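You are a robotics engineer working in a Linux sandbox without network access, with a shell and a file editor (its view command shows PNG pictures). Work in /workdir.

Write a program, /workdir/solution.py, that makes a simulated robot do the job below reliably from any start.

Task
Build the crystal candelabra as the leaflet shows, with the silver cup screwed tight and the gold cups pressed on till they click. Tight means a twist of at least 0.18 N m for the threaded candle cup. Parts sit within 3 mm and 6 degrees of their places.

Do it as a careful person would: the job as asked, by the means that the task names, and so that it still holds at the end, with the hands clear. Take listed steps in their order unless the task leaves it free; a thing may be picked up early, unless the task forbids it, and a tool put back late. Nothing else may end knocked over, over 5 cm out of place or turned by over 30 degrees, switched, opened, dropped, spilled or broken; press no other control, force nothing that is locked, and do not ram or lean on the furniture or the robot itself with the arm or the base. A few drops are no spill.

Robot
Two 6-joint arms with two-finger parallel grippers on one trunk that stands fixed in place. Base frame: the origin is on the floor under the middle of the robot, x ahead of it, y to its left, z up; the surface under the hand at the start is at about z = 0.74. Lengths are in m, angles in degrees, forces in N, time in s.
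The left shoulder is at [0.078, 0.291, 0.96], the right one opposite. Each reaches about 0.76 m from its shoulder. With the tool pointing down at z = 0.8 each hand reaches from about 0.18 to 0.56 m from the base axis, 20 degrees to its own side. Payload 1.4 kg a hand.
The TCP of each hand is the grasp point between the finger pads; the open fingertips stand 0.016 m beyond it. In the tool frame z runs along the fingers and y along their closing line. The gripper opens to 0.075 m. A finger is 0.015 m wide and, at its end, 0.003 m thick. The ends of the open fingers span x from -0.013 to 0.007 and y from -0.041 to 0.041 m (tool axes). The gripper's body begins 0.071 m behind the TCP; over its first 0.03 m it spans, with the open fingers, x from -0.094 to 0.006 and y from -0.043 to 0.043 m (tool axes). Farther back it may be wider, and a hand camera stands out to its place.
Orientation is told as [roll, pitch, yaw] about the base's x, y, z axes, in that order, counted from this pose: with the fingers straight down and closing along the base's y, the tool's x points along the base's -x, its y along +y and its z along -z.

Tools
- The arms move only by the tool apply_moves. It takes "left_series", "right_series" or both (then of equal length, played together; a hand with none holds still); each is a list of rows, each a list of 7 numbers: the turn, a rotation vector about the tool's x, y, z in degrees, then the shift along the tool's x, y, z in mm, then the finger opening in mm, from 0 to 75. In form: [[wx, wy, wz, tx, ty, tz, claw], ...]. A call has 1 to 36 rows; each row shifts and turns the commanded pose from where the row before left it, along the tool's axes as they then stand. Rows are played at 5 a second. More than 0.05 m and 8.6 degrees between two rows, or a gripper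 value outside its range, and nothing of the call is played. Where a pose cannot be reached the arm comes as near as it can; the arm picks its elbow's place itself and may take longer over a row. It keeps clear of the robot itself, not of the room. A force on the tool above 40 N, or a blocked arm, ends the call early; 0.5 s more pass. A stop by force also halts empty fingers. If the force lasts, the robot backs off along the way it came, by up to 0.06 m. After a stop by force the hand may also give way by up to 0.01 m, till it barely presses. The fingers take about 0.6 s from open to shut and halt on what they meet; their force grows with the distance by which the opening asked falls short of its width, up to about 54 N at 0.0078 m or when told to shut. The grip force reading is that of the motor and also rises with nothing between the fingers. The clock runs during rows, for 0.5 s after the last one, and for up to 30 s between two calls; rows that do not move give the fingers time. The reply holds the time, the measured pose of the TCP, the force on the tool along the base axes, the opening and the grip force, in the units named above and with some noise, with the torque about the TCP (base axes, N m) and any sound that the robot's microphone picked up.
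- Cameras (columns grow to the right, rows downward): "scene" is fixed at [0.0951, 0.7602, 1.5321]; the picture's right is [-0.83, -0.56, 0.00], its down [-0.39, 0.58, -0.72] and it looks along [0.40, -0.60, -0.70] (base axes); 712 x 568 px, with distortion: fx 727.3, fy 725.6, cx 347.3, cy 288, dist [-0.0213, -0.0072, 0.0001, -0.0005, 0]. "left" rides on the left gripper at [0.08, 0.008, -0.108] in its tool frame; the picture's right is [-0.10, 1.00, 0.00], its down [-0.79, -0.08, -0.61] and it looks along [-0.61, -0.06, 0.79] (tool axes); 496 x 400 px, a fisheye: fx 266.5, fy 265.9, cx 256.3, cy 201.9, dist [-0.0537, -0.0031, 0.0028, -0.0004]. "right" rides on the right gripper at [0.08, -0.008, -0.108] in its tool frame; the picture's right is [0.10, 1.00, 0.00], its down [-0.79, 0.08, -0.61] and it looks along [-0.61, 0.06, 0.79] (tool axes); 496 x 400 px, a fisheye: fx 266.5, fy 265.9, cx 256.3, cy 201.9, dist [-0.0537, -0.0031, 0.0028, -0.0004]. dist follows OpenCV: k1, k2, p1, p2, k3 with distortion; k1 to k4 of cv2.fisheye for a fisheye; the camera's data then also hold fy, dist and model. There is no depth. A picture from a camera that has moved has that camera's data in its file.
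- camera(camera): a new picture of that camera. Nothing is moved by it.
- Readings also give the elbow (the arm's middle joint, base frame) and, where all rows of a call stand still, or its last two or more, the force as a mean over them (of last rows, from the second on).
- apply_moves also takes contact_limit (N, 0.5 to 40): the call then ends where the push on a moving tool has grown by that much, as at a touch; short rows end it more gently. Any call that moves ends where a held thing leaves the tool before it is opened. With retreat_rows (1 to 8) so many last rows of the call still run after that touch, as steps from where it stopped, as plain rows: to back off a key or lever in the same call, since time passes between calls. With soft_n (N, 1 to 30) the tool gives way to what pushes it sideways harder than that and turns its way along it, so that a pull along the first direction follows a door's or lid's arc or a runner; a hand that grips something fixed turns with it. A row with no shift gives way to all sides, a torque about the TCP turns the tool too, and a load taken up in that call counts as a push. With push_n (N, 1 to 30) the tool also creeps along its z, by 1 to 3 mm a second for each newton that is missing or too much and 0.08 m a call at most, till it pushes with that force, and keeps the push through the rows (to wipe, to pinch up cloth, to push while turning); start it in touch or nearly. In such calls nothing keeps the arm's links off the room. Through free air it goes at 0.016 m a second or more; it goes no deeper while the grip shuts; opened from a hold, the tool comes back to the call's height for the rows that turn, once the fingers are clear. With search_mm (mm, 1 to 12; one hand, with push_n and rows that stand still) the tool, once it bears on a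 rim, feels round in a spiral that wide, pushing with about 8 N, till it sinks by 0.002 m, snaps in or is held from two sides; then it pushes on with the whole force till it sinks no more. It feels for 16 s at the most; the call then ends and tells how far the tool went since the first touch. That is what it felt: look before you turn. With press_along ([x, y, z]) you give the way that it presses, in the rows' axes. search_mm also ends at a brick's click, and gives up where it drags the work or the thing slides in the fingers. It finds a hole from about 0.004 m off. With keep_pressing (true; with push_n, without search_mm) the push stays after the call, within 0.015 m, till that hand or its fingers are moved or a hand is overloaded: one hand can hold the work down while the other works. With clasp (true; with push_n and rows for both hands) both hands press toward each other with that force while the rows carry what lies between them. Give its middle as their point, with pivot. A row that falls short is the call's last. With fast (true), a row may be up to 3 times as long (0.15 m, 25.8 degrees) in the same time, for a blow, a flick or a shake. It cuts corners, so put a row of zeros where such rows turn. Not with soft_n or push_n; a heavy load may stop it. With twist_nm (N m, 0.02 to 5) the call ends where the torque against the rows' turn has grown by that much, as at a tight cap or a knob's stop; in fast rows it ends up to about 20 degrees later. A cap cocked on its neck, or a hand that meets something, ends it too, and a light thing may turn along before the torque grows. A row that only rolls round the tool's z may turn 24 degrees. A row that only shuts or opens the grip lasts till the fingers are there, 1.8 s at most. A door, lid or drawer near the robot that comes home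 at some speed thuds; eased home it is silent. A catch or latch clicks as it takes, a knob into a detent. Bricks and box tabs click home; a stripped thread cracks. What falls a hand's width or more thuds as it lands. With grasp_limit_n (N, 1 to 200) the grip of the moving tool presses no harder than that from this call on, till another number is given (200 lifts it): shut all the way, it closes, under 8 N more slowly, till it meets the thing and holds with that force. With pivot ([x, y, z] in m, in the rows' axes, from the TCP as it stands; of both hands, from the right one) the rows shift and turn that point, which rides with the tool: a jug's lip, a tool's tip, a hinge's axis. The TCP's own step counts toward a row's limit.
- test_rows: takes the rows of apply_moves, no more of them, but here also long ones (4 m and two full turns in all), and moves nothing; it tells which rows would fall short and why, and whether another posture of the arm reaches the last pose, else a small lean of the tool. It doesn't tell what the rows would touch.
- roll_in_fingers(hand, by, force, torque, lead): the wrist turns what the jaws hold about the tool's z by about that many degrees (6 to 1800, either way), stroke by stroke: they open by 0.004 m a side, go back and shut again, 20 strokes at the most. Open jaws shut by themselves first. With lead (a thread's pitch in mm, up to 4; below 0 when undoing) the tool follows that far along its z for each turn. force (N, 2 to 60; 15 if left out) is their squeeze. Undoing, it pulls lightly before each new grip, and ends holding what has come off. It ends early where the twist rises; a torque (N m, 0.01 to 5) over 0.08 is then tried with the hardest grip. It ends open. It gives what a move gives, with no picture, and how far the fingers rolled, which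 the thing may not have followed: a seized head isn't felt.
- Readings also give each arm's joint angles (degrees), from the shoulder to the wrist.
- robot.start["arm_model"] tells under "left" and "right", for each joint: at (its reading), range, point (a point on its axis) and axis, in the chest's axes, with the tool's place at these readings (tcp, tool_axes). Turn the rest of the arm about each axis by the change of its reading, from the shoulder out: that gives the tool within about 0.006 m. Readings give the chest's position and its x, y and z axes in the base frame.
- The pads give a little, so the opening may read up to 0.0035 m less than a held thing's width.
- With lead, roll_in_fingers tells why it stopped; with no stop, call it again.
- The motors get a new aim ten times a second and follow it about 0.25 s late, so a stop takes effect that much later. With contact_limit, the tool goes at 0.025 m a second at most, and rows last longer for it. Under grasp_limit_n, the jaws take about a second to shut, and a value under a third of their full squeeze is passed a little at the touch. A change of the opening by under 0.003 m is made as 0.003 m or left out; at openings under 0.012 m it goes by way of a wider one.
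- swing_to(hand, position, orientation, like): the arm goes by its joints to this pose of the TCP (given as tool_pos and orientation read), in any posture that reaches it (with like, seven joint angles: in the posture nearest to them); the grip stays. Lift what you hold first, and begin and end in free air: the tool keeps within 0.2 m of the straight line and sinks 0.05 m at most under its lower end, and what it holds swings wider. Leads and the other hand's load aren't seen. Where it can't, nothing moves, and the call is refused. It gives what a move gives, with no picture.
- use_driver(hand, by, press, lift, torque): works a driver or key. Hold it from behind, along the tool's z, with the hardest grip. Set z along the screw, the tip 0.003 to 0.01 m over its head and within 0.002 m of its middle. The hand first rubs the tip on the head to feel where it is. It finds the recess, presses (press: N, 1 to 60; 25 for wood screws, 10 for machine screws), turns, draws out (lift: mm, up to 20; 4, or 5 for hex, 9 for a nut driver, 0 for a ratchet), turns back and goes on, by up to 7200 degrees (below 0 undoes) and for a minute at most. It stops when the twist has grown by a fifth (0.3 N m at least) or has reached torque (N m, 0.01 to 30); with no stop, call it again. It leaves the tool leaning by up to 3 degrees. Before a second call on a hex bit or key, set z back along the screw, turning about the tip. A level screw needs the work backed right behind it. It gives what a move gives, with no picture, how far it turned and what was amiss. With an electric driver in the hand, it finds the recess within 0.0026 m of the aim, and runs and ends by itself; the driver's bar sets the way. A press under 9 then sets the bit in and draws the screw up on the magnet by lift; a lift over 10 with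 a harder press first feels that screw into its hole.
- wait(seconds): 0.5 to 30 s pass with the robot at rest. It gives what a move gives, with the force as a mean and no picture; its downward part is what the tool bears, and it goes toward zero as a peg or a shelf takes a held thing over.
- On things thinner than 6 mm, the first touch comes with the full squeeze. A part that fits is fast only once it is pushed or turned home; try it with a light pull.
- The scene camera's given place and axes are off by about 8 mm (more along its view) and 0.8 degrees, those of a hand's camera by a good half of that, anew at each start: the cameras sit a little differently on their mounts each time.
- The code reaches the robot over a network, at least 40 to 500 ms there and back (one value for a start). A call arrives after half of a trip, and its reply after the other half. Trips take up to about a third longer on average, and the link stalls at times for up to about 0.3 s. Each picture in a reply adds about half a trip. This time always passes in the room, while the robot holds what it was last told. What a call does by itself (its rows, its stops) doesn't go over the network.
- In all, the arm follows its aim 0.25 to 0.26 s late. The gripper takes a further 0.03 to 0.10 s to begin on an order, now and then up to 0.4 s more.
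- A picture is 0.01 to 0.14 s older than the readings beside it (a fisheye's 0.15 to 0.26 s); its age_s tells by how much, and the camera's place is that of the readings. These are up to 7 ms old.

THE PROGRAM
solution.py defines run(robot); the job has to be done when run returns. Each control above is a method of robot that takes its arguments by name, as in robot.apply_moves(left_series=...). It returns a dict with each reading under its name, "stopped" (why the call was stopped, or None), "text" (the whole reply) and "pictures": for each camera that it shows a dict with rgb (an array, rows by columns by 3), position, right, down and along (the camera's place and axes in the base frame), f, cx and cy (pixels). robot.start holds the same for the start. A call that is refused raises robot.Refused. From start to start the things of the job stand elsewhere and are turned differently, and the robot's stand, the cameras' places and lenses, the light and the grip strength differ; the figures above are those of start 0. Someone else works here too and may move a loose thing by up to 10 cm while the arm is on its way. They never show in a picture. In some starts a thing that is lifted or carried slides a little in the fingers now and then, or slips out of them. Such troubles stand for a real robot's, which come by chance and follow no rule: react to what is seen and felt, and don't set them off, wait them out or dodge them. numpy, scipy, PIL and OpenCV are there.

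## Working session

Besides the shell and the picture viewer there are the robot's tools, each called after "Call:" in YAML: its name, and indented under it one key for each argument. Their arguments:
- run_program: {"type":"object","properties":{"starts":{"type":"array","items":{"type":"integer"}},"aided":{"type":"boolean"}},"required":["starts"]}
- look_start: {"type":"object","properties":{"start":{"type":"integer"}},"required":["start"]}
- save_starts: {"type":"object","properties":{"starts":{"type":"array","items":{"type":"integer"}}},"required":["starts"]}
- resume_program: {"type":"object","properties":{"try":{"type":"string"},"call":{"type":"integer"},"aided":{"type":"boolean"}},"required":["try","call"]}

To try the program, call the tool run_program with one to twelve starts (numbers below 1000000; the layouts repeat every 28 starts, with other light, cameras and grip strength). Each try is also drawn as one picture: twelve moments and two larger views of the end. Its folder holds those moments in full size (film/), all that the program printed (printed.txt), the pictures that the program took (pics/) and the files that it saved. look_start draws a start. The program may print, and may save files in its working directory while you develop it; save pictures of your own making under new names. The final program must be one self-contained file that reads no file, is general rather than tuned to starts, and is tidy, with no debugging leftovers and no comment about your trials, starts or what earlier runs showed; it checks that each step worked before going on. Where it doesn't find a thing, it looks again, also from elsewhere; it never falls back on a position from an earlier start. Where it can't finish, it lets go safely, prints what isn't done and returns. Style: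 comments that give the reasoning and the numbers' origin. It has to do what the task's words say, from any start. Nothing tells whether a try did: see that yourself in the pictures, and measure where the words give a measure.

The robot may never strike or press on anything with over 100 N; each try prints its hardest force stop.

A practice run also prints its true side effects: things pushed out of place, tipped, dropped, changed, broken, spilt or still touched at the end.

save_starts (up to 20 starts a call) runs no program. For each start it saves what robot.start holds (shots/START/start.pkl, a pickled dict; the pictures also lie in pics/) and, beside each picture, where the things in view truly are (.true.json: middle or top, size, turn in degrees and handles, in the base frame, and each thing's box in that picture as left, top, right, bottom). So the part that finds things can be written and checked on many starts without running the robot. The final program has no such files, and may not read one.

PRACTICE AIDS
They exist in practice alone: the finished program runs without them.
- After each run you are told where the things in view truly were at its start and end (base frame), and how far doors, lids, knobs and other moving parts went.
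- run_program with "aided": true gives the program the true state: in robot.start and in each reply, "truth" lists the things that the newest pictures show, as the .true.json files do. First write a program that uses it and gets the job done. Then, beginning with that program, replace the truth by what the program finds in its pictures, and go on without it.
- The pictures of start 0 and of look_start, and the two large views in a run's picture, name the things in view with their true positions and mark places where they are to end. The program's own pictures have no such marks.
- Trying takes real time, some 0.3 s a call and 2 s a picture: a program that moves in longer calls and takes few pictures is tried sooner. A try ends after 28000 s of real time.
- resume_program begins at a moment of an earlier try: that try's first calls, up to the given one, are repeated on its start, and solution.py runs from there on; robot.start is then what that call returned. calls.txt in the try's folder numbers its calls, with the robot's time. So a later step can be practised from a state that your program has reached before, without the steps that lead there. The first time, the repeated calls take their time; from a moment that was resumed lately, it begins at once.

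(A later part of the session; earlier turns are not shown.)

```bash
cd /workdir; cat src/47_chart.py src/62_survey.py
```

```text
# ======================================================================================
# Finding things on the table
# ======================================================================================

OBLONG = (CROSS_ARM, EMPTY_BLOCK, CANDLE_BLOCK)
# The colours of things, the main one first, as `tints` gives them (red over green, green over blue).
GOLD, DULL_GOLD, WOOD, GREY = (0.25, 0.72), (0.18, 0.5), (0.31, 0.4), (0, 0)
COLOURS = {FOOT: [GOLD], CROSS_ARM: [GOLD, DULL_GOLD], RING: [DULL_GOLD, GOLD], GOLD_CUP: [DULL_GOLD, GOLD],
           EMPTY_BLOCK: [WOOD], CANDLE_BLOCK: [WOOD], DISH: [GREY], LARGE_BALL: [GREY], SILVER_CUP: [(0.12, 0.03)],
           SMALL_BALL: [(0.44, -0.12)], DROP: [(0.28, -0.44), (0.12, -0.2), GOLD, DULL_GOLD], CANDLE: [(0.3, -0.05)]}


def grid(*axes):
    return np.stack(np.meshgrid(*axes, indexing="ij"), -1)


def disc(radius):
    return cv2.getStructuringElement(cv2.MORPH_ELLIPSE, (2 * radius + 1, 2 * radius + 1))


def tints(picture):
    """Per pixel: brightness, red over green, green over blue (logarithms) and edge strength, less those of the mat."""
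    mix = np.array([[1 / 3, 1 / 3, 1 / 3], [1, -1, 0], [0, 1, -1]], np.float32)
    logs = np.log(cv2.GaussianBlur(picture.rgb.astype(np.float32), (0, 0), 0.7) + 8) @ mix.T
    slope = np.sqrt(sum((cv2.Scharr(logs, cv2.CV_32F, *d) ** 2).sum(2) for d in ((1, 0), (0, 1)))) / 32
    values = np.dstack([logs, cv2.GaussianBlur(slope, (0, 0), 1.5)])
    # Most of what lies in the arms' reach is bare mat.
    pixels = picture.project(grid(np.arange(0.25, 0.65, 0.01), np.arange(-0.55, 0.55, 0.01), [TABLE]))
    shown = sample(picture.free, pixels, cv2.INTER_NEAREST) > 0
    return values - np.median(sample(values, pixels[shown]) if shown.sum() > 50 else values[picture.free > 0], 0)


def oddness(values):
    """How little such tints look like the mat or a shadow on it: from 1 on, something is there."""
    return np.maximum.reduce([values[..., 3] / 0.035, norm(values[..., 1:3]) / 0.07, values[..., 0] / 0.35])


def resting(shape, tilt, yaw):
    """The pose in which a shape rests on the table with its middle over the origin."""
    R = about(2, yaw) @ about(1, tilt)
    return Pose(R, np.r_[-(R @ shape.middle)[:2], TABLE - (shape.hull @ R[2]).min()])


class Chart:
    """The table from above, as most of the pictures that look past the known bodies agree on it.

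    Each cell holds the tints there and the slant of the lines of sight (x and y per height).
    """

    CELL, LEVEL = 2 * MM, TABLE + 8 * MM
    CELLS = grid(np.arange(0.14, 0.86, CELL), np.arange(-0.76, 0.76, CELL), [LEVEL])[:, :, 0]

    def __init__(self, pictures, known):
        self.pictures = pictures
        layers = np.full((len(pictures),) + self.CELLS.shape[:2] + (6,), np.nan, np.float16)
        for layer, picture in zip(layers, pictures):
            way = picture.camera.p - self.CELLS
            steep = norm(way[..., :2]) < 1.4 * way[..., 2]
            pixels = picture.project(self.CELLS[steep])
            shown = sample(picture.blank(picture.free.copy(), known + picture.others), pixels, cv2.INTER_NEAREST)
            values = np.c_[sample(tints(picture), pixels), way[steep][:, :2] / way[steep][:, 2:]]
            layer[steep] = np.where(shown[:, None], values, np.nan)
        layers.sort(0)
        middle = np.maximum(np.isfinite(layers[..., 0]).sum(0) - 1, 0) // 2
        self.values = np.nan_to_num(np.take_along_axis(layers, middle[None, :, :, None], 0)[0].astype(np.float32))

    def footprint(self, body):
        """The cells under a body that stands over the origin, on a square round it."""
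        half = int(body.shape.radius / self.CELL) + 7
        mask = np.zeros((2 * half + 1, 2 * half + 1), np.uint8)
        for solid in body.shape.solids:
            dots = (body.pose @ solid.creases[0])[:, 1::-1] / self.CELL + half
            cv2.fillConvexPoly(mask, cv2.convexHull((dots * 4).astype(np.int32)), 1, shift=2)
        return mask

    def erase(self, body, margin=12 * MM):
        near = norm(self.CELLS - body.middle) < body.shape.radius + margin
        near[near] = body.distance(self.CELLS[near]) < margin
        self.values[near, :4] = 0

    def seeds(self, shape, tilt, count):
        """The likeliest places of a shape that rests with this tilt: how likely, and the poses worth trying there."""
        odd = np.clip(oddness(self.values), 0, 1)
        alike = np.exp(-0.5 * (norm(self.values[:, :, None, 1:3] - COLOURS[shape]) / 0.13) ** 2) * odd[..., None]
        # Its main colour has to be near, and it is no piece of something much wider than itself.
        evidence = np.minimum(alike.max(2), cv2.dilate(alike[..., 0], disc(11)))
        if shape not in OBLONG and shape is not FOOT:
            evidence *= 1 - cv2.dilate(cv2.erode((odd > 0.6).astype(np.uint8), disc(19)), disc(21))
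        yaws = np.arange(0, 180, 5) if shape in OBLONG else np.arange(0, 360, 20) if tilt % 180 else [0]
        bodies, maps = [Body(shape, resting(shape, tilt * DEG, yaw * DEG)) for yaw in yaws], []
        for inside in map(self.footprint, bodies):
            beside = cv2.dilate(inside, disc(6)) - cv2.dilate(inside, disc(3))
            maps.append(cv2.filter2D(evidence, -1, inside / inside.sum() - 0.8 * beside / beside.sum()))
        maps, seeds = np.array(maps), []
        # What stands higher than the chart's level shows too far from the cameras.
        places = self.CELLS[..., :2] + self.values[..., 4:] * (min(bodies[0].middle[2], TABLE + 30 * MM) - self.LEVEL)
        best = maps.max(0) * (np.hypot(places[..., 0] - 0.06, np.abs(places[..., 1]) - 0.3) < 0.79)  # about in reach
        while len(seeds) < count and best.max() > 0.12:
            apart = norm(self.CELLS - self.CELLS[np.unravel_index(best.argmax(), best.shape)])
            near, at = maps[:, apart < 9 * MM], places[apart < 9 * MM]
            good = np.nonzero(near.max(1) >= (1 if shape in OBLONG else 0.75) * near.max())[0]
            seeds.append((best.max(), [bodies[k].pose.shifted(np.r_[at[near[k].argmax()], 0]) for k in good]))
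            best[apart < max(28 * MM, 0.6 * shape.radius)] = 0
        return seeds

    def clutter(self):
        """Surface dots of whatever else stands on the mat, as high as no two pictures show the mat behind it."""
        odd = cv2.morphologyEx((oddness(self.values) > 1).astype(np.uint8), cv2.MORPH_OPEN, disc(3))
        odd = ndimage.binary_fill_holes(odd & (self.CELLS[..., 0] > 0.27))[::4, ::4]  # the mat's front edge is nearer
        heights = np.arange(2, 320, 8) * MM
        points = (self.CELLS[::4, ::4] * [1, 1, 0])[:, :, None] + UP * (TABLE + heights[:, None])
        through = np.zeros((odd.sum(), len(heights)))
        for picture in self.pictures:
            bare = picture.blank(picture.free & (oddness(tints(picture)) < 0.6), picture.others)
            below = points[odd][..., 2] < picture.camera.p[2] - 0.03
            through += below * sample(cv2.erode(bare, disc(1)), picture.project(points[odd]), cv2.INTER_NEAREST)
        solid = np.zeros(points.shape[:3], bool)
        solid[odd] = np.logical_and.accumulate(through < 2, 1)
        return points[solid & ~ndimage.binary_erosion(solid, border_value=1)]


def best_views(body, pictures, others, count):
    """The pictures that show most of a body."""
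    dots = body.dots()[::max(1, len(body.shape.dots) // 24)]
    worth = []
    for picture in pictures:
        shown = dots[sample(picture.free, picture.project(dots), cv2.INTER_NEAREST) > 0]
        if len(shown):
            shown = shown[~hidden(shown + UP * 8 * MM, picture.camera.p, others + picture.others)]
        worth.append(len(shown) / norm(picture.camera.p - body.middle) ** 2)
    return [pictures[k] for k in np.argsort(worth)[::-1][:count] if worth[k] > 0]


def on_table(bodies, shift, spin, rise=0.0):
    """A guess for a body that, with all that it bears, may have been shifted and turned on the table."""
    upright = bodies[0].shape not in OBLONG and abs(bodies[0].pose.axis[2]) > 0.99
    return Guess(bodies, freedom([shift, shift, rise], 0, 0 if upright else spin))


def try_poses(shape, poses, pictures, others, rise=0.0):
    """Fit a shape from the most promising of these poses; returns the best guess, with its score."""
    views = best_views(Body(shape, poses[0]), pictures, others, 8)
    shift, spin = (9 * MM, 3 * DEG) if shape in OBLONG else (5 * MM, 7 * DEG)
    guesses = [on_table([Body(shape, pose)], shift, spin, max(rise - 1.5 * MM, 0)) for pose in poses]
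    if len(guesses) > 5:
        guesses = sorted(guesses, key=lambda guess: -search(guess, views[:5], others, 400, 1.5))[:5]
    for k, rough in enumerate(guesses):
        search(rough, views, others, 600, 1.5)
        guesses[k] = on_table(rough.bodies, 2 * MM, spin / 2, rise)
        search(guesses[k], views, others, 600)
        fit([guesses[k]], views, others)
    return max(guesses, key=lambda guess: guess.score)


# ======================================================================================
# Taking stock of the table, and looking again for what is missed
# ======================================================================================

# Postures of the left arm (degrees; the right one mirrors them) from which its camera covers its half
# of the table. They were picked to tell as much as can be about the arm's errors, with the hand above
# z = 0.95 (the rod ends at 0.91) and short of the leaflet.
SURVEY = np.array([(-9, -10, 25, 68, 3, -22), (-34, 19, -6, 78, 33, -92), (-30, 33, -30, 72, 14, -106),
                   (8, 49, -48, 67, -1, -110), (-25, 5, 16, 79, -25, -101), (-40, 5, 25, 10, 15, -60),
                   (29, 28, -20, 77, 3, -39), (-4, 22, -10, 78, 0, -26), (-19, 18, -7, 62, 3, 20),
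                   (-27, 30, -25, 77, -1, 37), (-45, 12, 5, 30, -5, 10), (-7, 17, 4, 78, 24, 65), (2, 27, -20, 78, 0, 60),
                   (-29, 51, -52, 48, -2, 110), (1, 42, -38, 56, -1, 110),
                   (33, 28, -22, 70, -23, 89), (37, 7, 10, 65, -36, 77), (41, -33, 41, 59, -23, 46),
                   (30, -15, 45, 10, -45, 50)]) * DEG
# What lies on the table, large things first, and the tilts (degrees) in which each can rest, the usual one first.
LARGE = {FOOT: 1, CROSS_ARM: 1, EMPTY_BLOCK: 1, CANDLE_BLOCK: 1}
SMALL = {SMALL_BALL: 1, LARGE_BALL: 2, DISH: 3, DROP: 4, RING: 1, GOLD_CUP: 2, SILVER_CUP: 1}
RESTS = {FOOT: (0,), CROSS_ARM: (0,), EMPTY_BLOCK: (0,), CANDLE_BLOCK: (0,), DISH: (0, 180), SMALL_BALL: (0, 81, 47),
         LARGE_BALL: (0, 75, 43), DROP: (84.5,), RING: (0, 90), GOLD_CUP: (90, 0, 180), SILVER_CUP: (90, 0, 180),
         CANDLE: (90, 0)}
# A find's merit is the score of its fit, with some credit for its colours. The right thing gets 0.2 to 0.8,
# a wrong one seldom over 0.15; a likely find is only accepted from close by.
SURE, LIKELY = 0.22, 0.14


class Surveyor(Rig):
    """Finds things."""

    def look_round(self):
        """Pictures of the whole table."""
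        pictures = []
        for arm in self.arms.values():
            self.park(arm.other)
            arm.claw = 75 * MM
            for posture in SURVEY * np.where([1, 0, 0, 0, 1, 1], SIDE[arm.hand], 1):
                if not self.parts or arm.has_room(posture, self.obstacles(arm), 20 * MM):
                    self.travel(arm, posture)
                    pictures.append(self.picture(arm))
        self.park(arm)
        return pictures

    def look_at(self, spot):
        """Steep pictures of a spot on the table from three sides."""
        arm, pictures = self.arms["left" if spot[1] > 0 else "right"], []
        self.park(arm.other)
        for heading in np.array([-60, 180, 60]) * DEG:
            wish = unit(UP + 0.45 * flat(heading))
            self.travel(arm, self.viewpoint(arm, spot * [1, 1, 0] + UP * TABLE, lambda out: 12 * out @ wish, (0.21, 0.45)))
            pictures.append(self.picture(arm))
        return pictures

    def confirm(self, part, pictures):
        """Fit a resting part again where it was: True if it is there, False if not, None if the pictures do not tell."""
        family = self.family(part)
        guess, others = on_table(family, 3 * MM, 4 * DEG), self.others(*family)
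        search(guess, pictures, others, 800, 1.5)
        fit([guess], pictures, others)
        # A part that has been missed before and found again may just show badly from where the hand looks.
        there = bool(guess.score > 0.45 * min(part.score, 0.45) * 0.75**part.misses) if guess.seen > 70 * len(pictures) else None
        if not there:
            guess.set(0 * guess.state)
        return there

    def miss(self, part):
        part.home, part.misses = (part.pose, part.host), part.misses + 1
        self.lose(part)

    def find(self, chart, shape, tilts, rise=0.0):
        """Put lost things of a shape where the chart shows them; returns the spots that stay in doubt, with their merits."""
        wanted, finds, doubts = [part for part in self.lost if part.shape is shape], [], []
        seeds = [seed for tilt in tilts if wanted for seed in chart.seeds(shape, tilt, len(wanted) + 3)]
        seeds.sort(key=lambda seed: -seed[0])
        for strength, poses in seeds:
            enough = sum(merit > SURE for merit, _ in finds) >= len(wanted) * len(tilts) + (shape in OBLONG)
            if not enough and strength > 0.5 * seeds[0][0]:
                guess = try_poses(shape, poses, chart.pictures, self.parts, rise)
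                if len(tilts) > 1 or all(norm(guess.centre - known.centre) > 5 * MM for _, known in finds):
                    finds.append((guess.score + 0.3 * (min(strength, 0.8) - 0.6), guess))
        for merit, guess in sorted(finds, key=lambda find: -find[0]):
            body = guess.bodies[0]
            if wanted and all(part.distance(body.dots()).min() > -2.5 * MM for part in self.parts):
                close = all(norm(picture.camera.p - body.middle) < 0.34 for picture in chart.pictures)
                if merit > (LIKELY if close else SURE):
                    wanted[0].score = guess.score
                    self.regain(wanted.pop(0), body.pose)
                    chart.erase(body)
                else:
                    doubts.append((merit, body.middle))
        return doubts if wanted else []

    def seek(self, pictures):
        """Look for all that is lost in these pictures, however it may lie; returns the spots in doubt."""
        chart, doubts = Chart(pictures, self.parts), []
        for part in self.parts:
            chart.erase(part, 3 * MM)
        for shape in RESTS:
            doubts += self.find(chart, shape, RESTS[shape])
        return [spot for _, spot in sorted(doubts, key=lambda doubt: -doubt[0])[:3]]

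    def look_near(self, spot):
        """See what has changed round a spot."""
        pictures = self.look_at(spot)
        for part in [part for part in self.parts if not part.host and norm((part.middle - spot)[:2]) < 0.12]:
            if self.confirm(part, pictures) is False:
                self.miss(part)
        self.seek(pictures)
        for part in [part for part in self.lost if part.home]:
            self.regain(part, *part.home)
            if not self.confirm(part, pictures):
                self.lose(part)

    def restock(self, spots, thorough=True):
        """Find what is lost: round these spots, then all over the table, then where a small part may hide."""
        for spot in spots:
            if self.lost:
                self.look_near(spot)
        if self.lost and thorough:
            self.restock(self.seek(self.look_round()) + self.nooks(), False)

    def nooks(self):
        return [part.pose @ (end * part.shape.hull.max(0) * [1.2, 0, 0])
                for part in self.parts if part.shape in (EMPTY_BLOCK, CANDLE_BLOCK, FOOT) for end in (1, -1)]

    def level(self, pictures):
        """Turn and lift the arms' frame so that the things found stand on a level table at its stated height."""
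        parts = [part for part in self.parts if not part.host]
        if not parts:
            raise Trouble("nothing of the kit is to be seen")
        places, heights = np.array([part.middle for part in parts]), np.array([height(part) for part in parts])
        middle = places.mean(0)
        slopes = np.c_[places[:, 1] - middle[1], middle[0] - places[:, 0], np.ones(len(parts))]
        *tilt, lift = np.linalg.solve(slopes.T @ slopes + np.diag([0.003, 0.003, 0]), -slopes.T @ heights)
        move = Pose(np.eye(3), np.zeros(3)).turned(turn(np.r_[tilt, 0]), middle).shifted(UP * lift)
        for arm in self.arms.values():
            base = move @ arm.model.base
            arm.model.set(np.r_[arm.model.errors[:18], rotvec(base.R), base.p - arm.model.stated.p])
        for picture in pictures:
            picture.camera, picture.tool = move @ picture.camera, move @ picture.tool
            picture.others = [Body(body.shape, move @ body.pose) for body in picture.others]
        for part in self.parts:
            part.pose = part.pose.shifted(move @ part.middle - part.middle)

    def take_stock(self, pictures):
        """Find the kit, and what else is in the way; returns the spots in doubt."""
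        self.lost = [Part(shape) for shape, count in {**LARGE, **SMALL}.items() for _ in range(count)]
        block = next(part for part in self.lost if part.shape is CANDLE_BLOCK)
        block.riders = [(Part(CANDLE, host=block), Pose(np.eye(3), hole * MM)) for hole in CANDLE_HOLES]
        doubts = []
        for shapes, rise in ((LARGE, 4 * MM), (SMALL, 1.5 * MM)):
            chart = Chart(pictures, self.parts)
            for shape in shapes:
                doubts += self.find(chart, shape, RESTS[shape][:1], rise)
            self.level(pictures)
        for part in self.parts:
            part.pose = part.pose.shifted(UP * (CANDLE_HOLES[0, 2] * MM * bool(part.host) - height(part)))
            guess, others = on_table([part], 1.5 * MM, 2 * DEG), self.others(part)
            fit([guess], best_views(part, pictures, others, 8), others)
            part.score = guess.score
        chart = Chart(pictures, self.parts)
        for part in self.parts:
            chart.erase(part)
        self.clutter = chart.clutter()
        return [spot for _, spot in sorted(doubts, key=lambda doubt: -doubt[0])[:3]]

    def survey(self):
        """Calibrate both arms on pictures of the whole table, and find the kit in them."""
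        # Until the table has been seen, anything may stand on it as high as the rod, or as the leaflet at the back.
        across = np.arange(-0.75, 0.75, 0.015)
        self.clutter = np.r_[grid(np.arange(0.2, 0.71, 0.015), across, [0.915]).reshape(-1, 3),
                             grid([0.70], across, np.arange(0.93, 1.1, 0.015)).reshape(-1, 3)]
        pictures, calibration = self.look_round(), Calibration({hand: arm.model for hand, arm in self.arms.items()})
        for picture in pictures:
            calibration.add(picture)
        calibration.solve()
        doubts = self.take_stock(pictures)
        self.restock(doubts + self.nooks(), False)
```

```bash
cd /workdir; cat src/00_head.py src/10_kin.py src/20_cam.py src/30_shapes.py src/32_parts.py
```

```text
import collections
import functools
import math

import cv2
import numpy as np
from scipy import ndimage
from scipy.sparse.csgraph import dijkstra
from scipy.spatial import ConvexHull, cKDTree
from scipy.spatial.distance import cdist
from scipy.spatial.transform import Rotation

# ======================================================================================
# Small helpers. Lengths are metres and angles radians unless a name says otherwise.
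# ======================================================================================

MM = 0.001
DEG = math.pi / 180
TABLE = 0.74
UP = np.array([0.0, 0.0, 1.0])
HANDS = ("left", "right")
SIDE = {"left": 1.0, "right": -1.0}
OTHER = {"left": "right", "right": "left"}


class Trouble(Exception):
    """A step did not work out; the caller may look again and retry."""


class Slip(Trouble):
    """A part has left the fingers."""


def norm(v):
    return np.linalg.norm(v, axis=-1)


def unit(v):
    return v / np.maximum(norm(v), 1e-12)[..., None]


def wrap(angle, period=2 * math.pi):
    return (angle + period / 2) % period - period / 2


def flat(angle):
    """The level unit vector with this heading."""
    return np.stack([np.cos(angle), np.sin(angle), np.zeros_like(angle)], -1)


def about(axis, angle):
    """Rotation matrices about the coordinate axis 0, 1 or 2."""
    c, s = np.cos(angle), np.sin(angle)
    i, j = (axis + 1) % 3, (axis + 2) % 3
    R = np.zeros(np.shape(angle) + (3, 3))
    R[..., axis, axis] = 1
    R[..., i, i], R[..., i, j], R[..., j, i], R[..., j, j] = c, -s, s, c
    return R


def turn(rotvec):
    return Rotation.from_rotvec(rotvec).as_matrix()


def rotvec(R):
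    return Rotation.from_matrix(R).as_rotvec()


def skew(v):
    return np.cross(np.eye(3), v[..., None, :])


def swing(a, b):
    """The smallest rotation that takes the unit vector a to b."""
    axis = np.cross(a, b)
    return turn(unit(axis) * math.atan2(norm(axis), a @ b))


def angle_between(a, b):
    return np.arctan2(norm(np.cross(a, b)), (a * b).sum(-1))


def attitude(heading, lean, bank=0.0):
    """Tool axes: fingers leaning from straight down toward a heading, banked about them."""
    return about(2, heading) @ about(1, math.pi - np.asarray(lean)) @ about(2, bank)


def apply(R, v):
    return (R @ np.asarray(v, float)[..., None])[..., 0]


class Pose:
    """One rigid placement or a stack of them: axes R (as columns) and origin p."""

    def __init__(self, R, p):
        self.R, self.p = np.asarray(R, float), np.asarray(p, float)

    def __matmul__(self, other):
        if isinstance(other, Pose):
            return Pose(self.R @ other.R, self.p + apply(self.R, other.p))
        return self.p + (np.asarray(other) @ self.R.T if self.R.ndim == 2 else apply(self.R, other))

    def __getitem__(self, index):
        count = np.broadcast_shapes(self.R.shape[:-2], self.p.shape[:-1])
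        return Pose(np.broadcast_to(self.R, count + (3, 3))[index], np.broadcast_to(self.p, count + (3,))[index])

    @staticmethod
    def stack(poses):
        return Pose([pose.R for pose in poses], [pose.p for pose in poses])

    def inv(self):
        back = self.R.swapaxes(-1, -2)
        return Pose(back, -apply(back, self.p))

    def local(self, points):
        return (points - self.p) @ self.R if self.R.ndim == 2 else apply(self.R.swapaxes(-1, -2), points - self.p)

    def shifted(self, shift):
        return Pose(self.R, self.p + shift)

    def turned(self, R, pivot):
        return Pose(R @ self.R, pivot + apply(R, self.p - pivot))

    def minus(self, other):
        """The turn and the shift (base axes) that lead from the other pose to this one."""
        return np.r_[rotvec(self.R @ other.R.T), self.p - other.p]

    def plus(self, move):
        return Pose(turn(move[..., :3]) @ self.R, self.p + move[..., 3:])

    @property
    def axis(self):
        return self.R[..., 2]


# ======================================================================================
# The arms. The link lengths are those of robot.start["arm_model"], turned back to the
# posture with the upper arm upright and the forearm and fingers pointing ahead; the six
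# angles here count from that posture, with the same signs for both arms.
# ======================================================================================

LINKS = np.array([[0, 0, 0], [0.02, 0, 0], [0, 0, 0.264], [0.245, 0, 0.06], [0.074, 0, 0], [0, 0, 0]])
JOINT_AXES = (2, 1, 1, 1, 2, 0)
TOOL_AXES = np.array([[0.0, 0, 1], [0, 1, 0], [-1, 0, 0]])
WRIST = np.array([-0.044, 0, -0.1663])  # where the last two joint axes cross, in the tool frame
LOWEST = np.array([-148, -88, -88, -88, -88, -118]) * DEG
HIGHEST = np.array([148, 118, 85, 88, 88, 118]) * DEG
# How stiffly the joints follow their command (N m per rad), from their lag under a known weight.
STIFFNESS = np.array([400, 400, 450, 14, 12, 10])
NO_LOAD = np.zeros(6)
# Rough mass (kg) and its middle for the links from the upper arm on. They only shape the sag,
# whose size the calibration finds.
LINK_MASSES = ((1.5, (0, 0, 0.13)), (1.0, (0.125, 0, 0.05)), (0.45, (0.055, 0, 0.04)),
               (0.4, (0.035, 0, 0)), (0.65, (0.065, 0, 0)))


def stated_base(hand):
    """The arm's first axis, at the height of its shoulder."""
    return Pose(np.eye(3), [0.06, 0.3 * SIDE[hand], 0.96])


def link_frames(base, q):
    """Origins (..., 6, 3) and axes (..., 6, 3, 3) of the links at joint angles q (..., 6)."""
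    R, p = base.R, base.p + np.zeros(q.shape[:-1] + (3,))
    origins, axes = [], []
    for k in range(6):
        p = p + R @ LINKS[k]
        R = R @ about(JOINT_AXES[k], q[..., k])
        origins.append(p)
        axes.append(R)
    return np.stack(origins, -2), np.stack(axes, -3)


def forward(base, q):
    origins, axes = link_frames(base, q)
    R = axes[..., 5, :, :] @ TOOL_AXES
    return Pose(R, origins[..., 5, :] - R @ WRIST)


def inverse(base, tool):
    """Joint angles (elbow up) for one or many tool poses; NaN where out of reach."""
    w = base.local(tool.p + tool.R @ WRIST)
    yaw = np.arctan2(w[..., 1], w[..., 0])
    L = about(2, -yaw) @ base.R.T @ tool.R @ TOOL_AXES.T
    pitch = np.arctan2(-L[..., 2, 0], L[..., 0, 0])
    x = np.hypot(w[..., 0], w[..., 1]) - LINKS[1, 0] - LINKS[4, 0] * np.cos(pitch)
    z = w[..., 2] + LINKS[4, 0] * np.sin(pitch)
    upper, fore, far = LINKS[2, 2], norm(LINKS[3]), np.hypot(x, z)
    with np.errstate(invalid="ignore"):
        lift = np.arctan2(x, z) - np.arccos((upper**2 + far**2 - fore**2) / (2 * upper * far))
        elbow = math.pi - np.arccos((upper**2 + fore**2 - far**2) / (2 * upper * fore))
    elbow = elbow - math.atan2(LINKS[3, 0], LINKS[3, 2])
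    return np.stack([yaw, lift, elbow, pitch - lift - elbow, np.arcsin(np.clip(L[..., 1, 0], -1, 1)),
                     np.arctan2(-L[..., 1, 2], L[..., 1, 1])], -1)


def joint_axes(axes):
    return np.stack([axes[..., k, :, JOINT_AXES[k]] for k in range(6)], -2)


def gravity_torque(base, q):
    origins, axes = link_frames(base, q)
    along, torque = joint_axes(axes), np.zeros(q.shape)
    for k, (mass, middle) in enumerate(LINK_MASSES, 1):
        lever = (origins[..., k, :] + axes[..., k, :, :] @ middle)[..., None, :] - origins[..., :k + 1, :]
        torque[..., :k + 1] += (along[..., :k + 1, :] * np.cross(lever, -9.81 * mass * UP)).sum(-1)
    return torque


def load_torque(base, q, load):
    """The joint torques from a load: a force on the hand (base axes) and where it acts (tool frame)."""
    origins, axes = link_frames(base, q)
    lever = (forward(base, q) @ load[3:])[..., None, :] - origins
    return (joint_axes(axes) * np.cross(lever, load[:3])).sum(-1)


def camera_mount(hand):
    """The camera's stated place in the tool frame (axes: right, down, along)."""
    s = SIDE[hand]
    along, right = unit(np.array([-0.609, -0.0597 * s, 0.791])), np.array([-0.0975 * s, 0.9952, 0])
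    down = unit(np.cross(along, right))
    return Pose(np.stack([np.cross(down, along), down, along], 1), [0.08, 0.008 * s, -0.108])


class ArmModel:
    """Where an arm truly is for its readings.

    The joints read with an offset and give under the arm's weight, the camera sits off its mount
    and the arm off its stand. `errors` holds 6 offsets, 6 sags (rad per N m), the mount's turn
    and shift, and the stand's turn and shift.
    """

    # Usual values and scatter of these errors, from fits to a few hundred pictures.
    USUAL = np.r_[np.zeros(6), np.array([0, 0.035, 0.04, 0.3, 0.8, 0]) * DEG, np.zeros(6),
                  0, -1.15 * DEG, 0, 4 * MM, 0, -5.5 * MM]
    SCATTER = np.r_[np.array([0.5, 0.5, 0.5, 2, 2, 3]) * DEG, np.array([1e-3, 0.01, 0.01, 0.05, 0.2, 1e-3]) * DEG,
                    [0.3 * DEG] * 3, 6 * MM, 2.5 * MM, 6 * MM, [0.3 * DEG] * 3, [5 * MM] * 3]

    def __init__(self, hand):
        self.hand, self.stated = hand, stated_base(hand)
        self.set(self.USUAL.copy())

    def set(self, errors):
        mount = camera_mount(self.hand)
        self.errors = errors
        self.mount = Pose(turn(errors[12:15]) @ mount.R, mount.p + errors[15:18])
        self.base = Pose(turn(errors[18:21]), self.stated.p + errors[21:24])

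    def torque(self, q, load):
        return gravity_torque(self.base, q) + load_torque(self.base, q, load)

    def true_joints(self, read, torque):
        return read + self.errors[:6] + self.errors[6:12] * torque

    def read_joints(self, true, load):
        read = true - self.errors[:6]
        return read - self.errors[6:12] * self.torque(read, load)

    def camera(self, read, torque):
        return forward(self.base, self.true_joints(read, torque)) @ self.mount

    def camera_slopes(self, read, torque):
        """How the camera turns and shifts (6 rows, base axes) with each of the errors."""
        origins, axes = link_frames(self.base, self.true_joints(read, torque))
        along, tool, eye = joint_axes(axes), axes[5] @ TOOL_AXES, self.camera(read, torque).p
        joints = np.c_[along, np.cross(along, eye - origins)].T
        zero, one = np.zeros((3, 3)), np.eye(3)
        return np.c_[joints, joints * torque, np.r_[tool, zero], np.r_[zero, tool],
                     np.r_[one, -skew(eye - self.base.p)], np.r_[zero, one]]

    def slack(self, q):
        """How far the true angles q are from the nearest joint stop; negative when out of reach."""
        read = q - self.errors[:6]
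        return np.nan_to_num(np.minimum(read - LOWEST, HIGHEST - read).min(-1), nan=-1.0)


# ======================================================================================
# Pictures, and the calibration of both arms from them
# ======================================================================================

class Picture:
    """One picture of a hand camera with the camera's true place."""

    def __init__(self, data, model, gap, others=(), load=NO_LOAD):
        self.model, self.hand, self.others = model, model.hand, list(others)
        self.rgb = np.asarray(data["rgb"], np.uint8)
        self.focal = np.array([data["f"], data["fy"]])
        self.middle = np.array([data["cx"], data["cy"]])
        self.bend = np.r_[np.asarray(data["dist"], float)[::-1], 1.0]
        axes = np.array([data["right"], data["down"], data["along"]]).T
        told = Pose(turn(rotvec(axes)), data["position"])
        self.read = inverse(model.stated, told @ camera_mount(self.hand).inv())
        self.torque = model.torque(self.read, load)
        self.place()
        self.free = self.off_gripper(gap)

    def edges(self):
        return EdgeMap(self.rgb)

    def off_gripper(self, gap):
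        """The pixels that show neither the hand's own gripper nor the black rim of the fisheye."""
        lit = cv2.blur(self.rgb.max(2), (3, 3)) > 14
        rows, columns = np.indices(lit.shape)
        centre = np.hypot(columns - self.middle[0], rows - self.middle[1]) < 0.9 * self.focal[0]
        free = cv2.erode((lit | centre).astype(np.uint8), np.ones((9, 9), np.uint8), borderValue=0)
        return self.blank(free, gripper(self.hand, self.tool, gap)[:3])

    def blank(self, mask, bodies):
        """Clear the pixels of a mask that show these bodies, and three more all round."""
        for body in bodies:
            for solid in body.shape.solids:
                local = self.camera.local(body.pose @ solid.creases[0])
                if len(local := local[local[:, 2] > 0]):
                    outline = cv2.convexHull((self.pixels(local) * 4).astype(np.int32))
                    cv2.fillConvexPoly(mask, outline, 0, shift=2)
                    cv2.polylines(mask, [outline], True, 0, 6, shift=2)
        return mask

    def place(self, nudge=np.zeros(6)):
        """Place the camera by the arm's model, nudged by a small turn and shift."""
        camera = self.model.camera(self.read, self.torque)
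        self.camera = Pose(turn(nudge[:3]) @ camera.R, camera.p + nudge[3:])
        self.tool = self.camera @ self.model.mount.inv()

    def pixels(self, local):
        """Pixels of points given in the camera's own axes (OpenCV's fisheye model)."""
        off = np.hypot(local[..., 0], local[..., 1])
        theta = np.arctan2(off, local[..., 2])
        reach = theta * np.polyval(self.bend, np.minimum(theta, 1.4) ** 2) / np.maximum(off, 1e-9)
        return self.middle + self.focal * local[..., :2] * reach[..., None]

    def project(self, points):
        return self.pixels(self.camera.local(points))

    def local_rays(self, pixels):
        xy = (pixels - self.middle) / self.focal
        theta = reach = np.maximum(norm(xy), 1e-9)
        for _ in range(8):
            theta = reach / np.polyval(self.bend, theta**2)
        return np.concatenate([xy * (np.sin(theta) / reach)[..., None], np.cos(theta)[..., None]], -1)

    def rays(self, pixels):
        return self.local_rays(pixels) @ self.camera.R.T

    def on_level(self, pixels, z):
        rays = self.rays(pixels)
        return self.camera.p + rays * ((z - self.camera.p[2]) / np.minimum(rays[..., 2], -1e-3))[..., None]



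# ======================================================================================
# Shapes. One description serves to keep clear of a thing (signed distance, surface dots)
# and to find it in a picture (the edges that it shows from a given eye).
# ======================================================================================

def spaced(length, step):
    """Evenly spread shares of a length, about a step apart."""
    count = max(1, int(math.ceil(length / step)))
    return (np.arange(count) + 0.5) / count


class Lathe:
    """A turned solid: its section as (radius, height) corners in mm, anticlockwise."""

    CELL, BORDER = 0.2 * MM, 12 * MM

    def __init__(self, section, at=(0, 0, 0)):
        self.at, self.corners = np.array(at) * MM, np.array(section, float) * MM
        self.sides = np.roll(self.corners, -1, 0) - self.corners
        self.normals = unit(self.sides[:, ::-1] * [1, -1])
        self.outer = 2 * self.corners[:, 0] + self.sides[:, 0] > 0  # the axis itself is no surface
        self.low = np.array([0, self.corners[:, 1].min() - self.BORDER])
        self.high = self.corners.max(0) + self.BORDER
        self.table = None
        self.creases = self.rings()

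    def around(self, rz, angle):
        return flat(angle) * rz[..., :1] + UP * rz[..., 1:]

    def rings(self):
        """Points on the corner circles: place, tangent, the two faces' normals, length."""
        counts = np.where(self.corners[:, 0] > 0, np.clip(self.corners[:, 0] * 3200, 20, 90), 0).astype(int)
        k = np.repeat(np.arange(len(counts)), counts)
        angle = np.concatenate([spaced(n, 1) for n in counts if n]) * 2 * math.pi
        return (self.at + self.around(self.corners[k], angle), flat(angle + math.pi / 2),
                self.around(self.normals[k - 1], angle), self.around(self.normals[k], angle),
                2 * math.pi * self.corners[k, 0] / counts[k])

    def flanks(self, eye):
        """Points on the straight lines along which the cones turn away from the eye."""
        eye = eye - self.at
        with np.errstate(divide="ignore", invalid="ignore"):
            cos = (((self.corners - [0, eye[2]]) * self.normals).sum(1) / (self.normals[:, 0] * norm(eye[:2])))
        sides = np.nonzero(self.outer & (np.abs(cos) < 1))[0]
        shares = [spaced(norm(self.sides[k]), 2 * MM) for k in sides] * 2
        counts = np.array([len(s) for s in shares], int)
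        k = np.repeat(np.r_[sides, sides], counts)
        angle = math.atan2(eye[1], eye[0]) + np.arccos(cos[k]) * np.repeat([1] * len(sides) + [-1] * len(sides), counts)
        rz = self.corners[k] + self.sides[k] * np.concatenate(shares + [[]])[:, None]
        return (self.at + self.around(rz, angle), self.around(unit(self.sides[k]), angle),
                self.around(self.normals[k], angle), norm(self.sides[k]) / np.repeat(counts, counts))

    def distance(self, points):
        if self.table is None:
            rz = np.stack(np.meshgrid(*[np.arange(a, b + self.CELL, self.CELL) for a, b in zip(self.low, self.high)],
                                      indexing="ij"), -1)
            gap, inside = np.full(rz.shape[:2], 1.0), np.zeros(rz.shape[:2], bool)
            for corner, side in zip(self.corners[self.outer], self.sides[self.outer]):
                off = rz - corner
                gap = np.minimum(gap, norm(off - np.clip(off @ side / (side @ side), 0, 1)[..., None] * side))
                if side[1]:
                    share = (off[..., 1] + 1e-8) / side[1]
                    inside ^= (share >= 0) & (share < 1) & (off[..., 0] < share * side[0])
            self.table = np.where(inside, -gap, gap)
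        points = points - self.at
        r, z = np.hypot(points[..., 0], points[..., 1]), points[..., 2]
        near_r, near_z = np.minimum(r, self.high[0]), np.clip(z, self.low[1], self.high[1])
        gap = self.table[(near_r / self.CELL + 0.5).astype(int), ((near_z - self.low[1]) / self.CELL + 0.5).astype(int)]
        return gap + 0.7 * np.hypot(r - near_r, z - near_z)

    def dots(self, step):
        rz = np.concatenate([corner + side * (spaced(norm(side), step)[:, None] - 0.5 / math.ceil(norm(side) / step))
                             for corner, side in zip(self.corners[self.outer], self.sides[self.outer])]
                            + [self.corners[~self.outer]])
        return self.at + np.concatenate([self.around(p, 2 * math.pi * spaced(p[0] * 8, step)) for p in rz])


class Convex:
    """The hull of some corners (mm)."""

    def __init__(self, corners):
        self.corners = np.array(corners, float) * MM
        hull = ConvexHull(self.corners)
        self.faces, self.planes = hull.simplices, np.unique(hull.equations.round(6), axis=0)
        rows = []
        for i, neighbours in enumerate(hull.neighbors):
            for corner, k in enumerate(neighbours):
                one, two = hull.equations[[i, k], :3]
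                if i < k and one @ two < 0.9999:
                    a, b = self.corners[np.delete(self.faces[i], corner)]
                    shares = spaced(norm(b - a), 2.5 * MM)
                    rows += [(a + (b - a) * s, unit(b - a), one, two, norm(b - a) / len(shares)) for s in shares]
        self.creases = [np.array(column) for column in zip(*rows)]

    @staticmethod
    def box(x, y, z):
        return Convex([(a, b, c) for a in x for b in y for c in z])

    def flanks(self, eye):
        return np.zeros((0, 3)), np.zeros((0, 3)), np.zeros((0, 3)), np.zeros(0)

    def distance(self, points):
        return (points @ self.planes[:, :3].T + self.planes[:, 3]).max(-1)

    def dots(self, step):
        dots = [self.corners]
        for a, b, c in self.corners[self.faces]:
            u, v = np.meshgrid(*[np.linspace(0, 1, int(norm(side) / step * 2) + 2) for side in (b - a, c - a)])
            dots.append(a + u[u + v <= 1, None] * (b - a) + v[u + v <= 1, None] * (c - a))
        return np.concatenate(dots)


def thin_out(points, step):
    return points[np.sort(np.unique(np.round(points / step).astype(int), axis=0, return_index=True)[1])]


class Shape:
    """A union of solids."""

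    def __init__(self, name, solids, step=3.0):
        self.name, self.solids = name, solids
        dots = np.concatenate([solid.dots(step * MM) for solid in solids])
        self.hull = dots[ConvexHull(dots).vertices]
        self.corners = thin_out(self.hull, 10 * MM)
        self.dots = thin_out(np.r_[self.hull, dots], 0.8 * step * MM)
        self.middle = (dots.min(0) + dots.max(0)) / 2
        self.radius = norm(dots - self.middle).max()
        self.creases = [np.concatenate(column) for column in zip(*[solid.creases for solid in solids])]

    def distance(self, points):
        return np.minimum.reduce([solid.distance(points) for solid in self.solids])

    def edges(self, eye):
        """Outlines and sharp creases that face the eye: points, tangents, outward normals, weights."""
        points, tangents, one, two, length = self.creases
        front = ((eye - points) * one).sum(1) > 0, ((eye - points) * two).sum(1) > 0
        outline = front[0] != front[1]
        keep = outline | (front[0] & front[1] & ((one * two).sum(1) < 0.75))
        found = [(points[keep], tangents[keep], unit(one + two)[keep], (length * np.where(outline, 1, 0.6))[keep])]
        return [np.concatenate(column) for column in zip(*found, *[solid.flanks(eye) for solid in self.solids])]


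class Body:
    """A shape at a pose."""

    def __init__(self, shape, pose):
        self.shape, self.pose = shape, pose

    @property
    def middle(self):
        return self.pose @ self.shape.middle

    def dots(self):
        return self.pose @ self.shape.dots

    def distance(self, points):
        return self.shape.distance(self.pose.local(points))


def hidden(points, eye, bodies):
    """Which points a body or the table hides from the eye (by marching along each line of sight)."""
    way, far = unit(eye - points), norm(eye - points)
    blocked = points[:, 2] < TABLE - 2 * MM
    for body in bodies:
        along = ((body.middle - points) * way).sum(1)
        half = np.sqrt(np.maximum(body.shape.radius**2 - norm(body.middle - points) ** 2 + along**2, 0))
        gone, end = np.maximum(along - half, 0), np.minimum(along + half, far - 15 * MM)
        live = np.nonzero(~blocked & (gone < end))[0]
        start, heading = body.pose.local(points), way @ body.pose.R
        while len(live):
            gap = body.shape.distance(start[live] + heading[live] * gone[live, None])
            blocked[live[gap < 0]] = True
            gone[live] += np.maximum(gap, 1 * MM + 0.02 * gone[live])
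            live = live[(gap >= 0) & (gone[live] < end[live])]
    return blocked


# The kit's parts, each upright as in the leaflet with its lowest point at the origin. The sections
# (mm) are fitted to close-up pictures of the parts, good to about 0.3 mm.

def bead(radius, height):
    """A faceted ball with flat ends and a bore."""
    end, belt = (0.52 * radius, 0), (0.87 * radius, 0.2 * height)
    half = [(4.4, 0), end, belt]
    return Lathe(half + [(radius, height / 2)] + [(r, height - z) for r, z in half[::-1]])


def cup(stem, bore):
    """A candle cup on a stem of this length."""
    return Lathe([(bore, 0), (9, 0), (9, stem), (14.5, stem + 5), (14.5, stem + 27), (12.5, stem + 27), (11, stem + 22),
                  (11, stem + 5), (0, stem + 5), (0, stem + 2), (3.8, stem + 2), (3.8, 1.5)])


ROD_TOP = 170
FOOT = Shape("foot", [Lathe([(0, 0), (66, 0), (66, 9.5), (61.5, 12.7), (20, 19.3), (14, 26), (0, 26)]),
                      Lathe([(0, 20), (3.6, 20), (3.6, ROD_TOP - 1.7), (2.4, ROD_TOP), (0, ROD_TOP)])], 4)
LARGE_BALL = Shape("large ball", [bead(21, 34)])
SMALL_BALL = Shape("small ball", [bead(18, 30)])
RING = Shape("spacer ring", [Lathe([(5.7, 0), (10, 0), (14, 2.7), (14, 11.3), (10, 14), (5.7, 14), (4.4, 12), (4.4, 2)])])
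DISH = Shape("drip dish", [Lathe([(5.5, 0), (24.5, 0), (27, 3), (27, 12), (23.5, 12), (23.5, 4), (5.5, 4)])])
DROP = Shape("drop", [Lathe([(0, 0), (4.2, 13), (4, 47), (8, 47), (8, 57), (5, 60), (3.5, 60), (2.5, 62.5), (0, 62.5)])], 2)
GOLD_CUP = Shape("gold cup", [cup(8, 5.3)])
SILVER_CUP = Shape("silver cup", [cup(14, 4.4)])
CANDLE = Shape("candle", [Lathe([(0, 0), (10.2, 0), (10.2, 89), (1.5, 89), (4, 95), (0, 106)])])
POST = [(0, 0), (12.8, 0), (12.8, 10), (7.3, 15), (7.3, 19), (12, 25), (12, 28), (3.9, 28), (3.9, 39.5), (2.3, 42), (0, 42)]
POSTS = np.array([(120, 0, 0), (-120, 0, 0)])
EYES = np.array([(60, 0, 0), (-60, 0, 0), (0, 60, 0), (0, -60, 0)])
CROSS_ARM = Shape("cross arm", [
    Lathe([(5.6, 0), (14, 0), (14, 16), (5.6, 16), (4.4, 14), (4.4, 2)]), *[Lathe(POST, at) for at in POSTS],
    *[Lathe([(6.2, 0), (10.5, 0), (10.5, 10), (6.2, 10)], at) for at in EYES],
    *[Convex.box((s * a, s * b), (-5.3, 5.3), (0, 10)) for s in (1, -1) for a, b in ((11, 53), (67, 110))],
    *[Convex.box((-5.3, 5.3), (s * 11, s * 53), (0, 10)) for s in (1, -1)]])
# The two wooden blocks that belong to the kit's packing: an empty one, and the one that the candles stand in.
EMPTY_BLOCK = Shape("empty block", [Convex.box((-100, 100), (-22, 22), (0, 56))], 5)
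CANDLE_BLOCK = Shape("candle block", [Convex.box((-95, 95), (-27, 27), (0, 26))], 5)
CANDLE_HOLES = np.array([(-62, 0, 5), (0, 0, 5), (62, 0, 5)])

# Weight (N) and the height of its middle (mm), from the arm's lag with the part in hand.
WEIGHTS = {FOOT: (13.5, 9), LARGE_BALL: (0.8, 17), SMALL_BALL: (0.5, 15), RING: (0.4, 7), DISH: (0.3, 4), DROP: (0.2, 47),
           GOLD_CUP: (0.5, 16), SILVER_CUP: (0.5, 20), CANDLE: (0.25, 42), CROSS_ARM: (3.0, 8)}

# The gripper in the tool frame (mm), carved from pictures that each hand took of the other. A finger
# is given with its pad at y = 0, as rows of height, back edge, front edge and thickness.
FINGER_ROWS = (((16, -2, 7, 3), (0, -17.5, 7.3, 6.5)), ((0, -17.5, 7.3, 6.5), (-40, -64, 8, 23), (-55, -90, 8, 29)),
               ((-55, -90, 8, 29), (-70, -90, 8, 29)))
FINGERS = [Shape("finger", [Convex([(x, s * y, z) for z, back, front, thick in rows for x in (back, front)
                                    for y in (0, thick)]) for rows in FINGER_ROWS], 5) for s in (1, -1)]
PALM = Shape("palm", [Convex.box((-95, 7), (-44, 44), (-88, -69)), Convex.box((-95, -35), (-44, 44), (-69, -56)),
                      Lathe([(0, -205), (31, -205), (31, -84), (0, -84)], (-44, 0, 0))], 8)
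CAMERA = {hand: Shape("camera", [Convex.box((74, 101), np.array([-13, 13]) + 8 * side, (-134, -107)),
                                 Convex.box((-15, 76), np.array([-5, 5]) + 8 * side, (-126, -114))], 6)
          for hand, side in SIDE.items()}


def gripper(hand, tool, gap):
    """The bodies of a hand at a tool pose, fingers first."""
    half = tool.R[..., 1] * np.asarray(gap)[..., None] / 2
    fingers = [Body(shape, tool.shifted(side * half)) for shape, side in zip(FINGERS, (1, -1))]
    return fingers + [Body(PALM, tool), Body(CAMERA[hand], tool)]


# Generous hulls of the upper arm, the forearm and the wrist, each in its link's axes (mm).
LINK_SHAPES = {1: Shape("upper arm", [Convex.box((-40, 40), (-48, 48), (-40, 304))], 15),
               2: Shape("forearm", [Convex([(x + a, y, z + b) for x, z in ((0, 0), (50, 60), (245, 60))
                                            for a in (-36, 36) for b in (-36, 36) for y in (-40, 40)])], 12),
               3: Shape("wrist", [Convex.box((-30, 108), (-36, 36), (-34, 82))], 10)}
```

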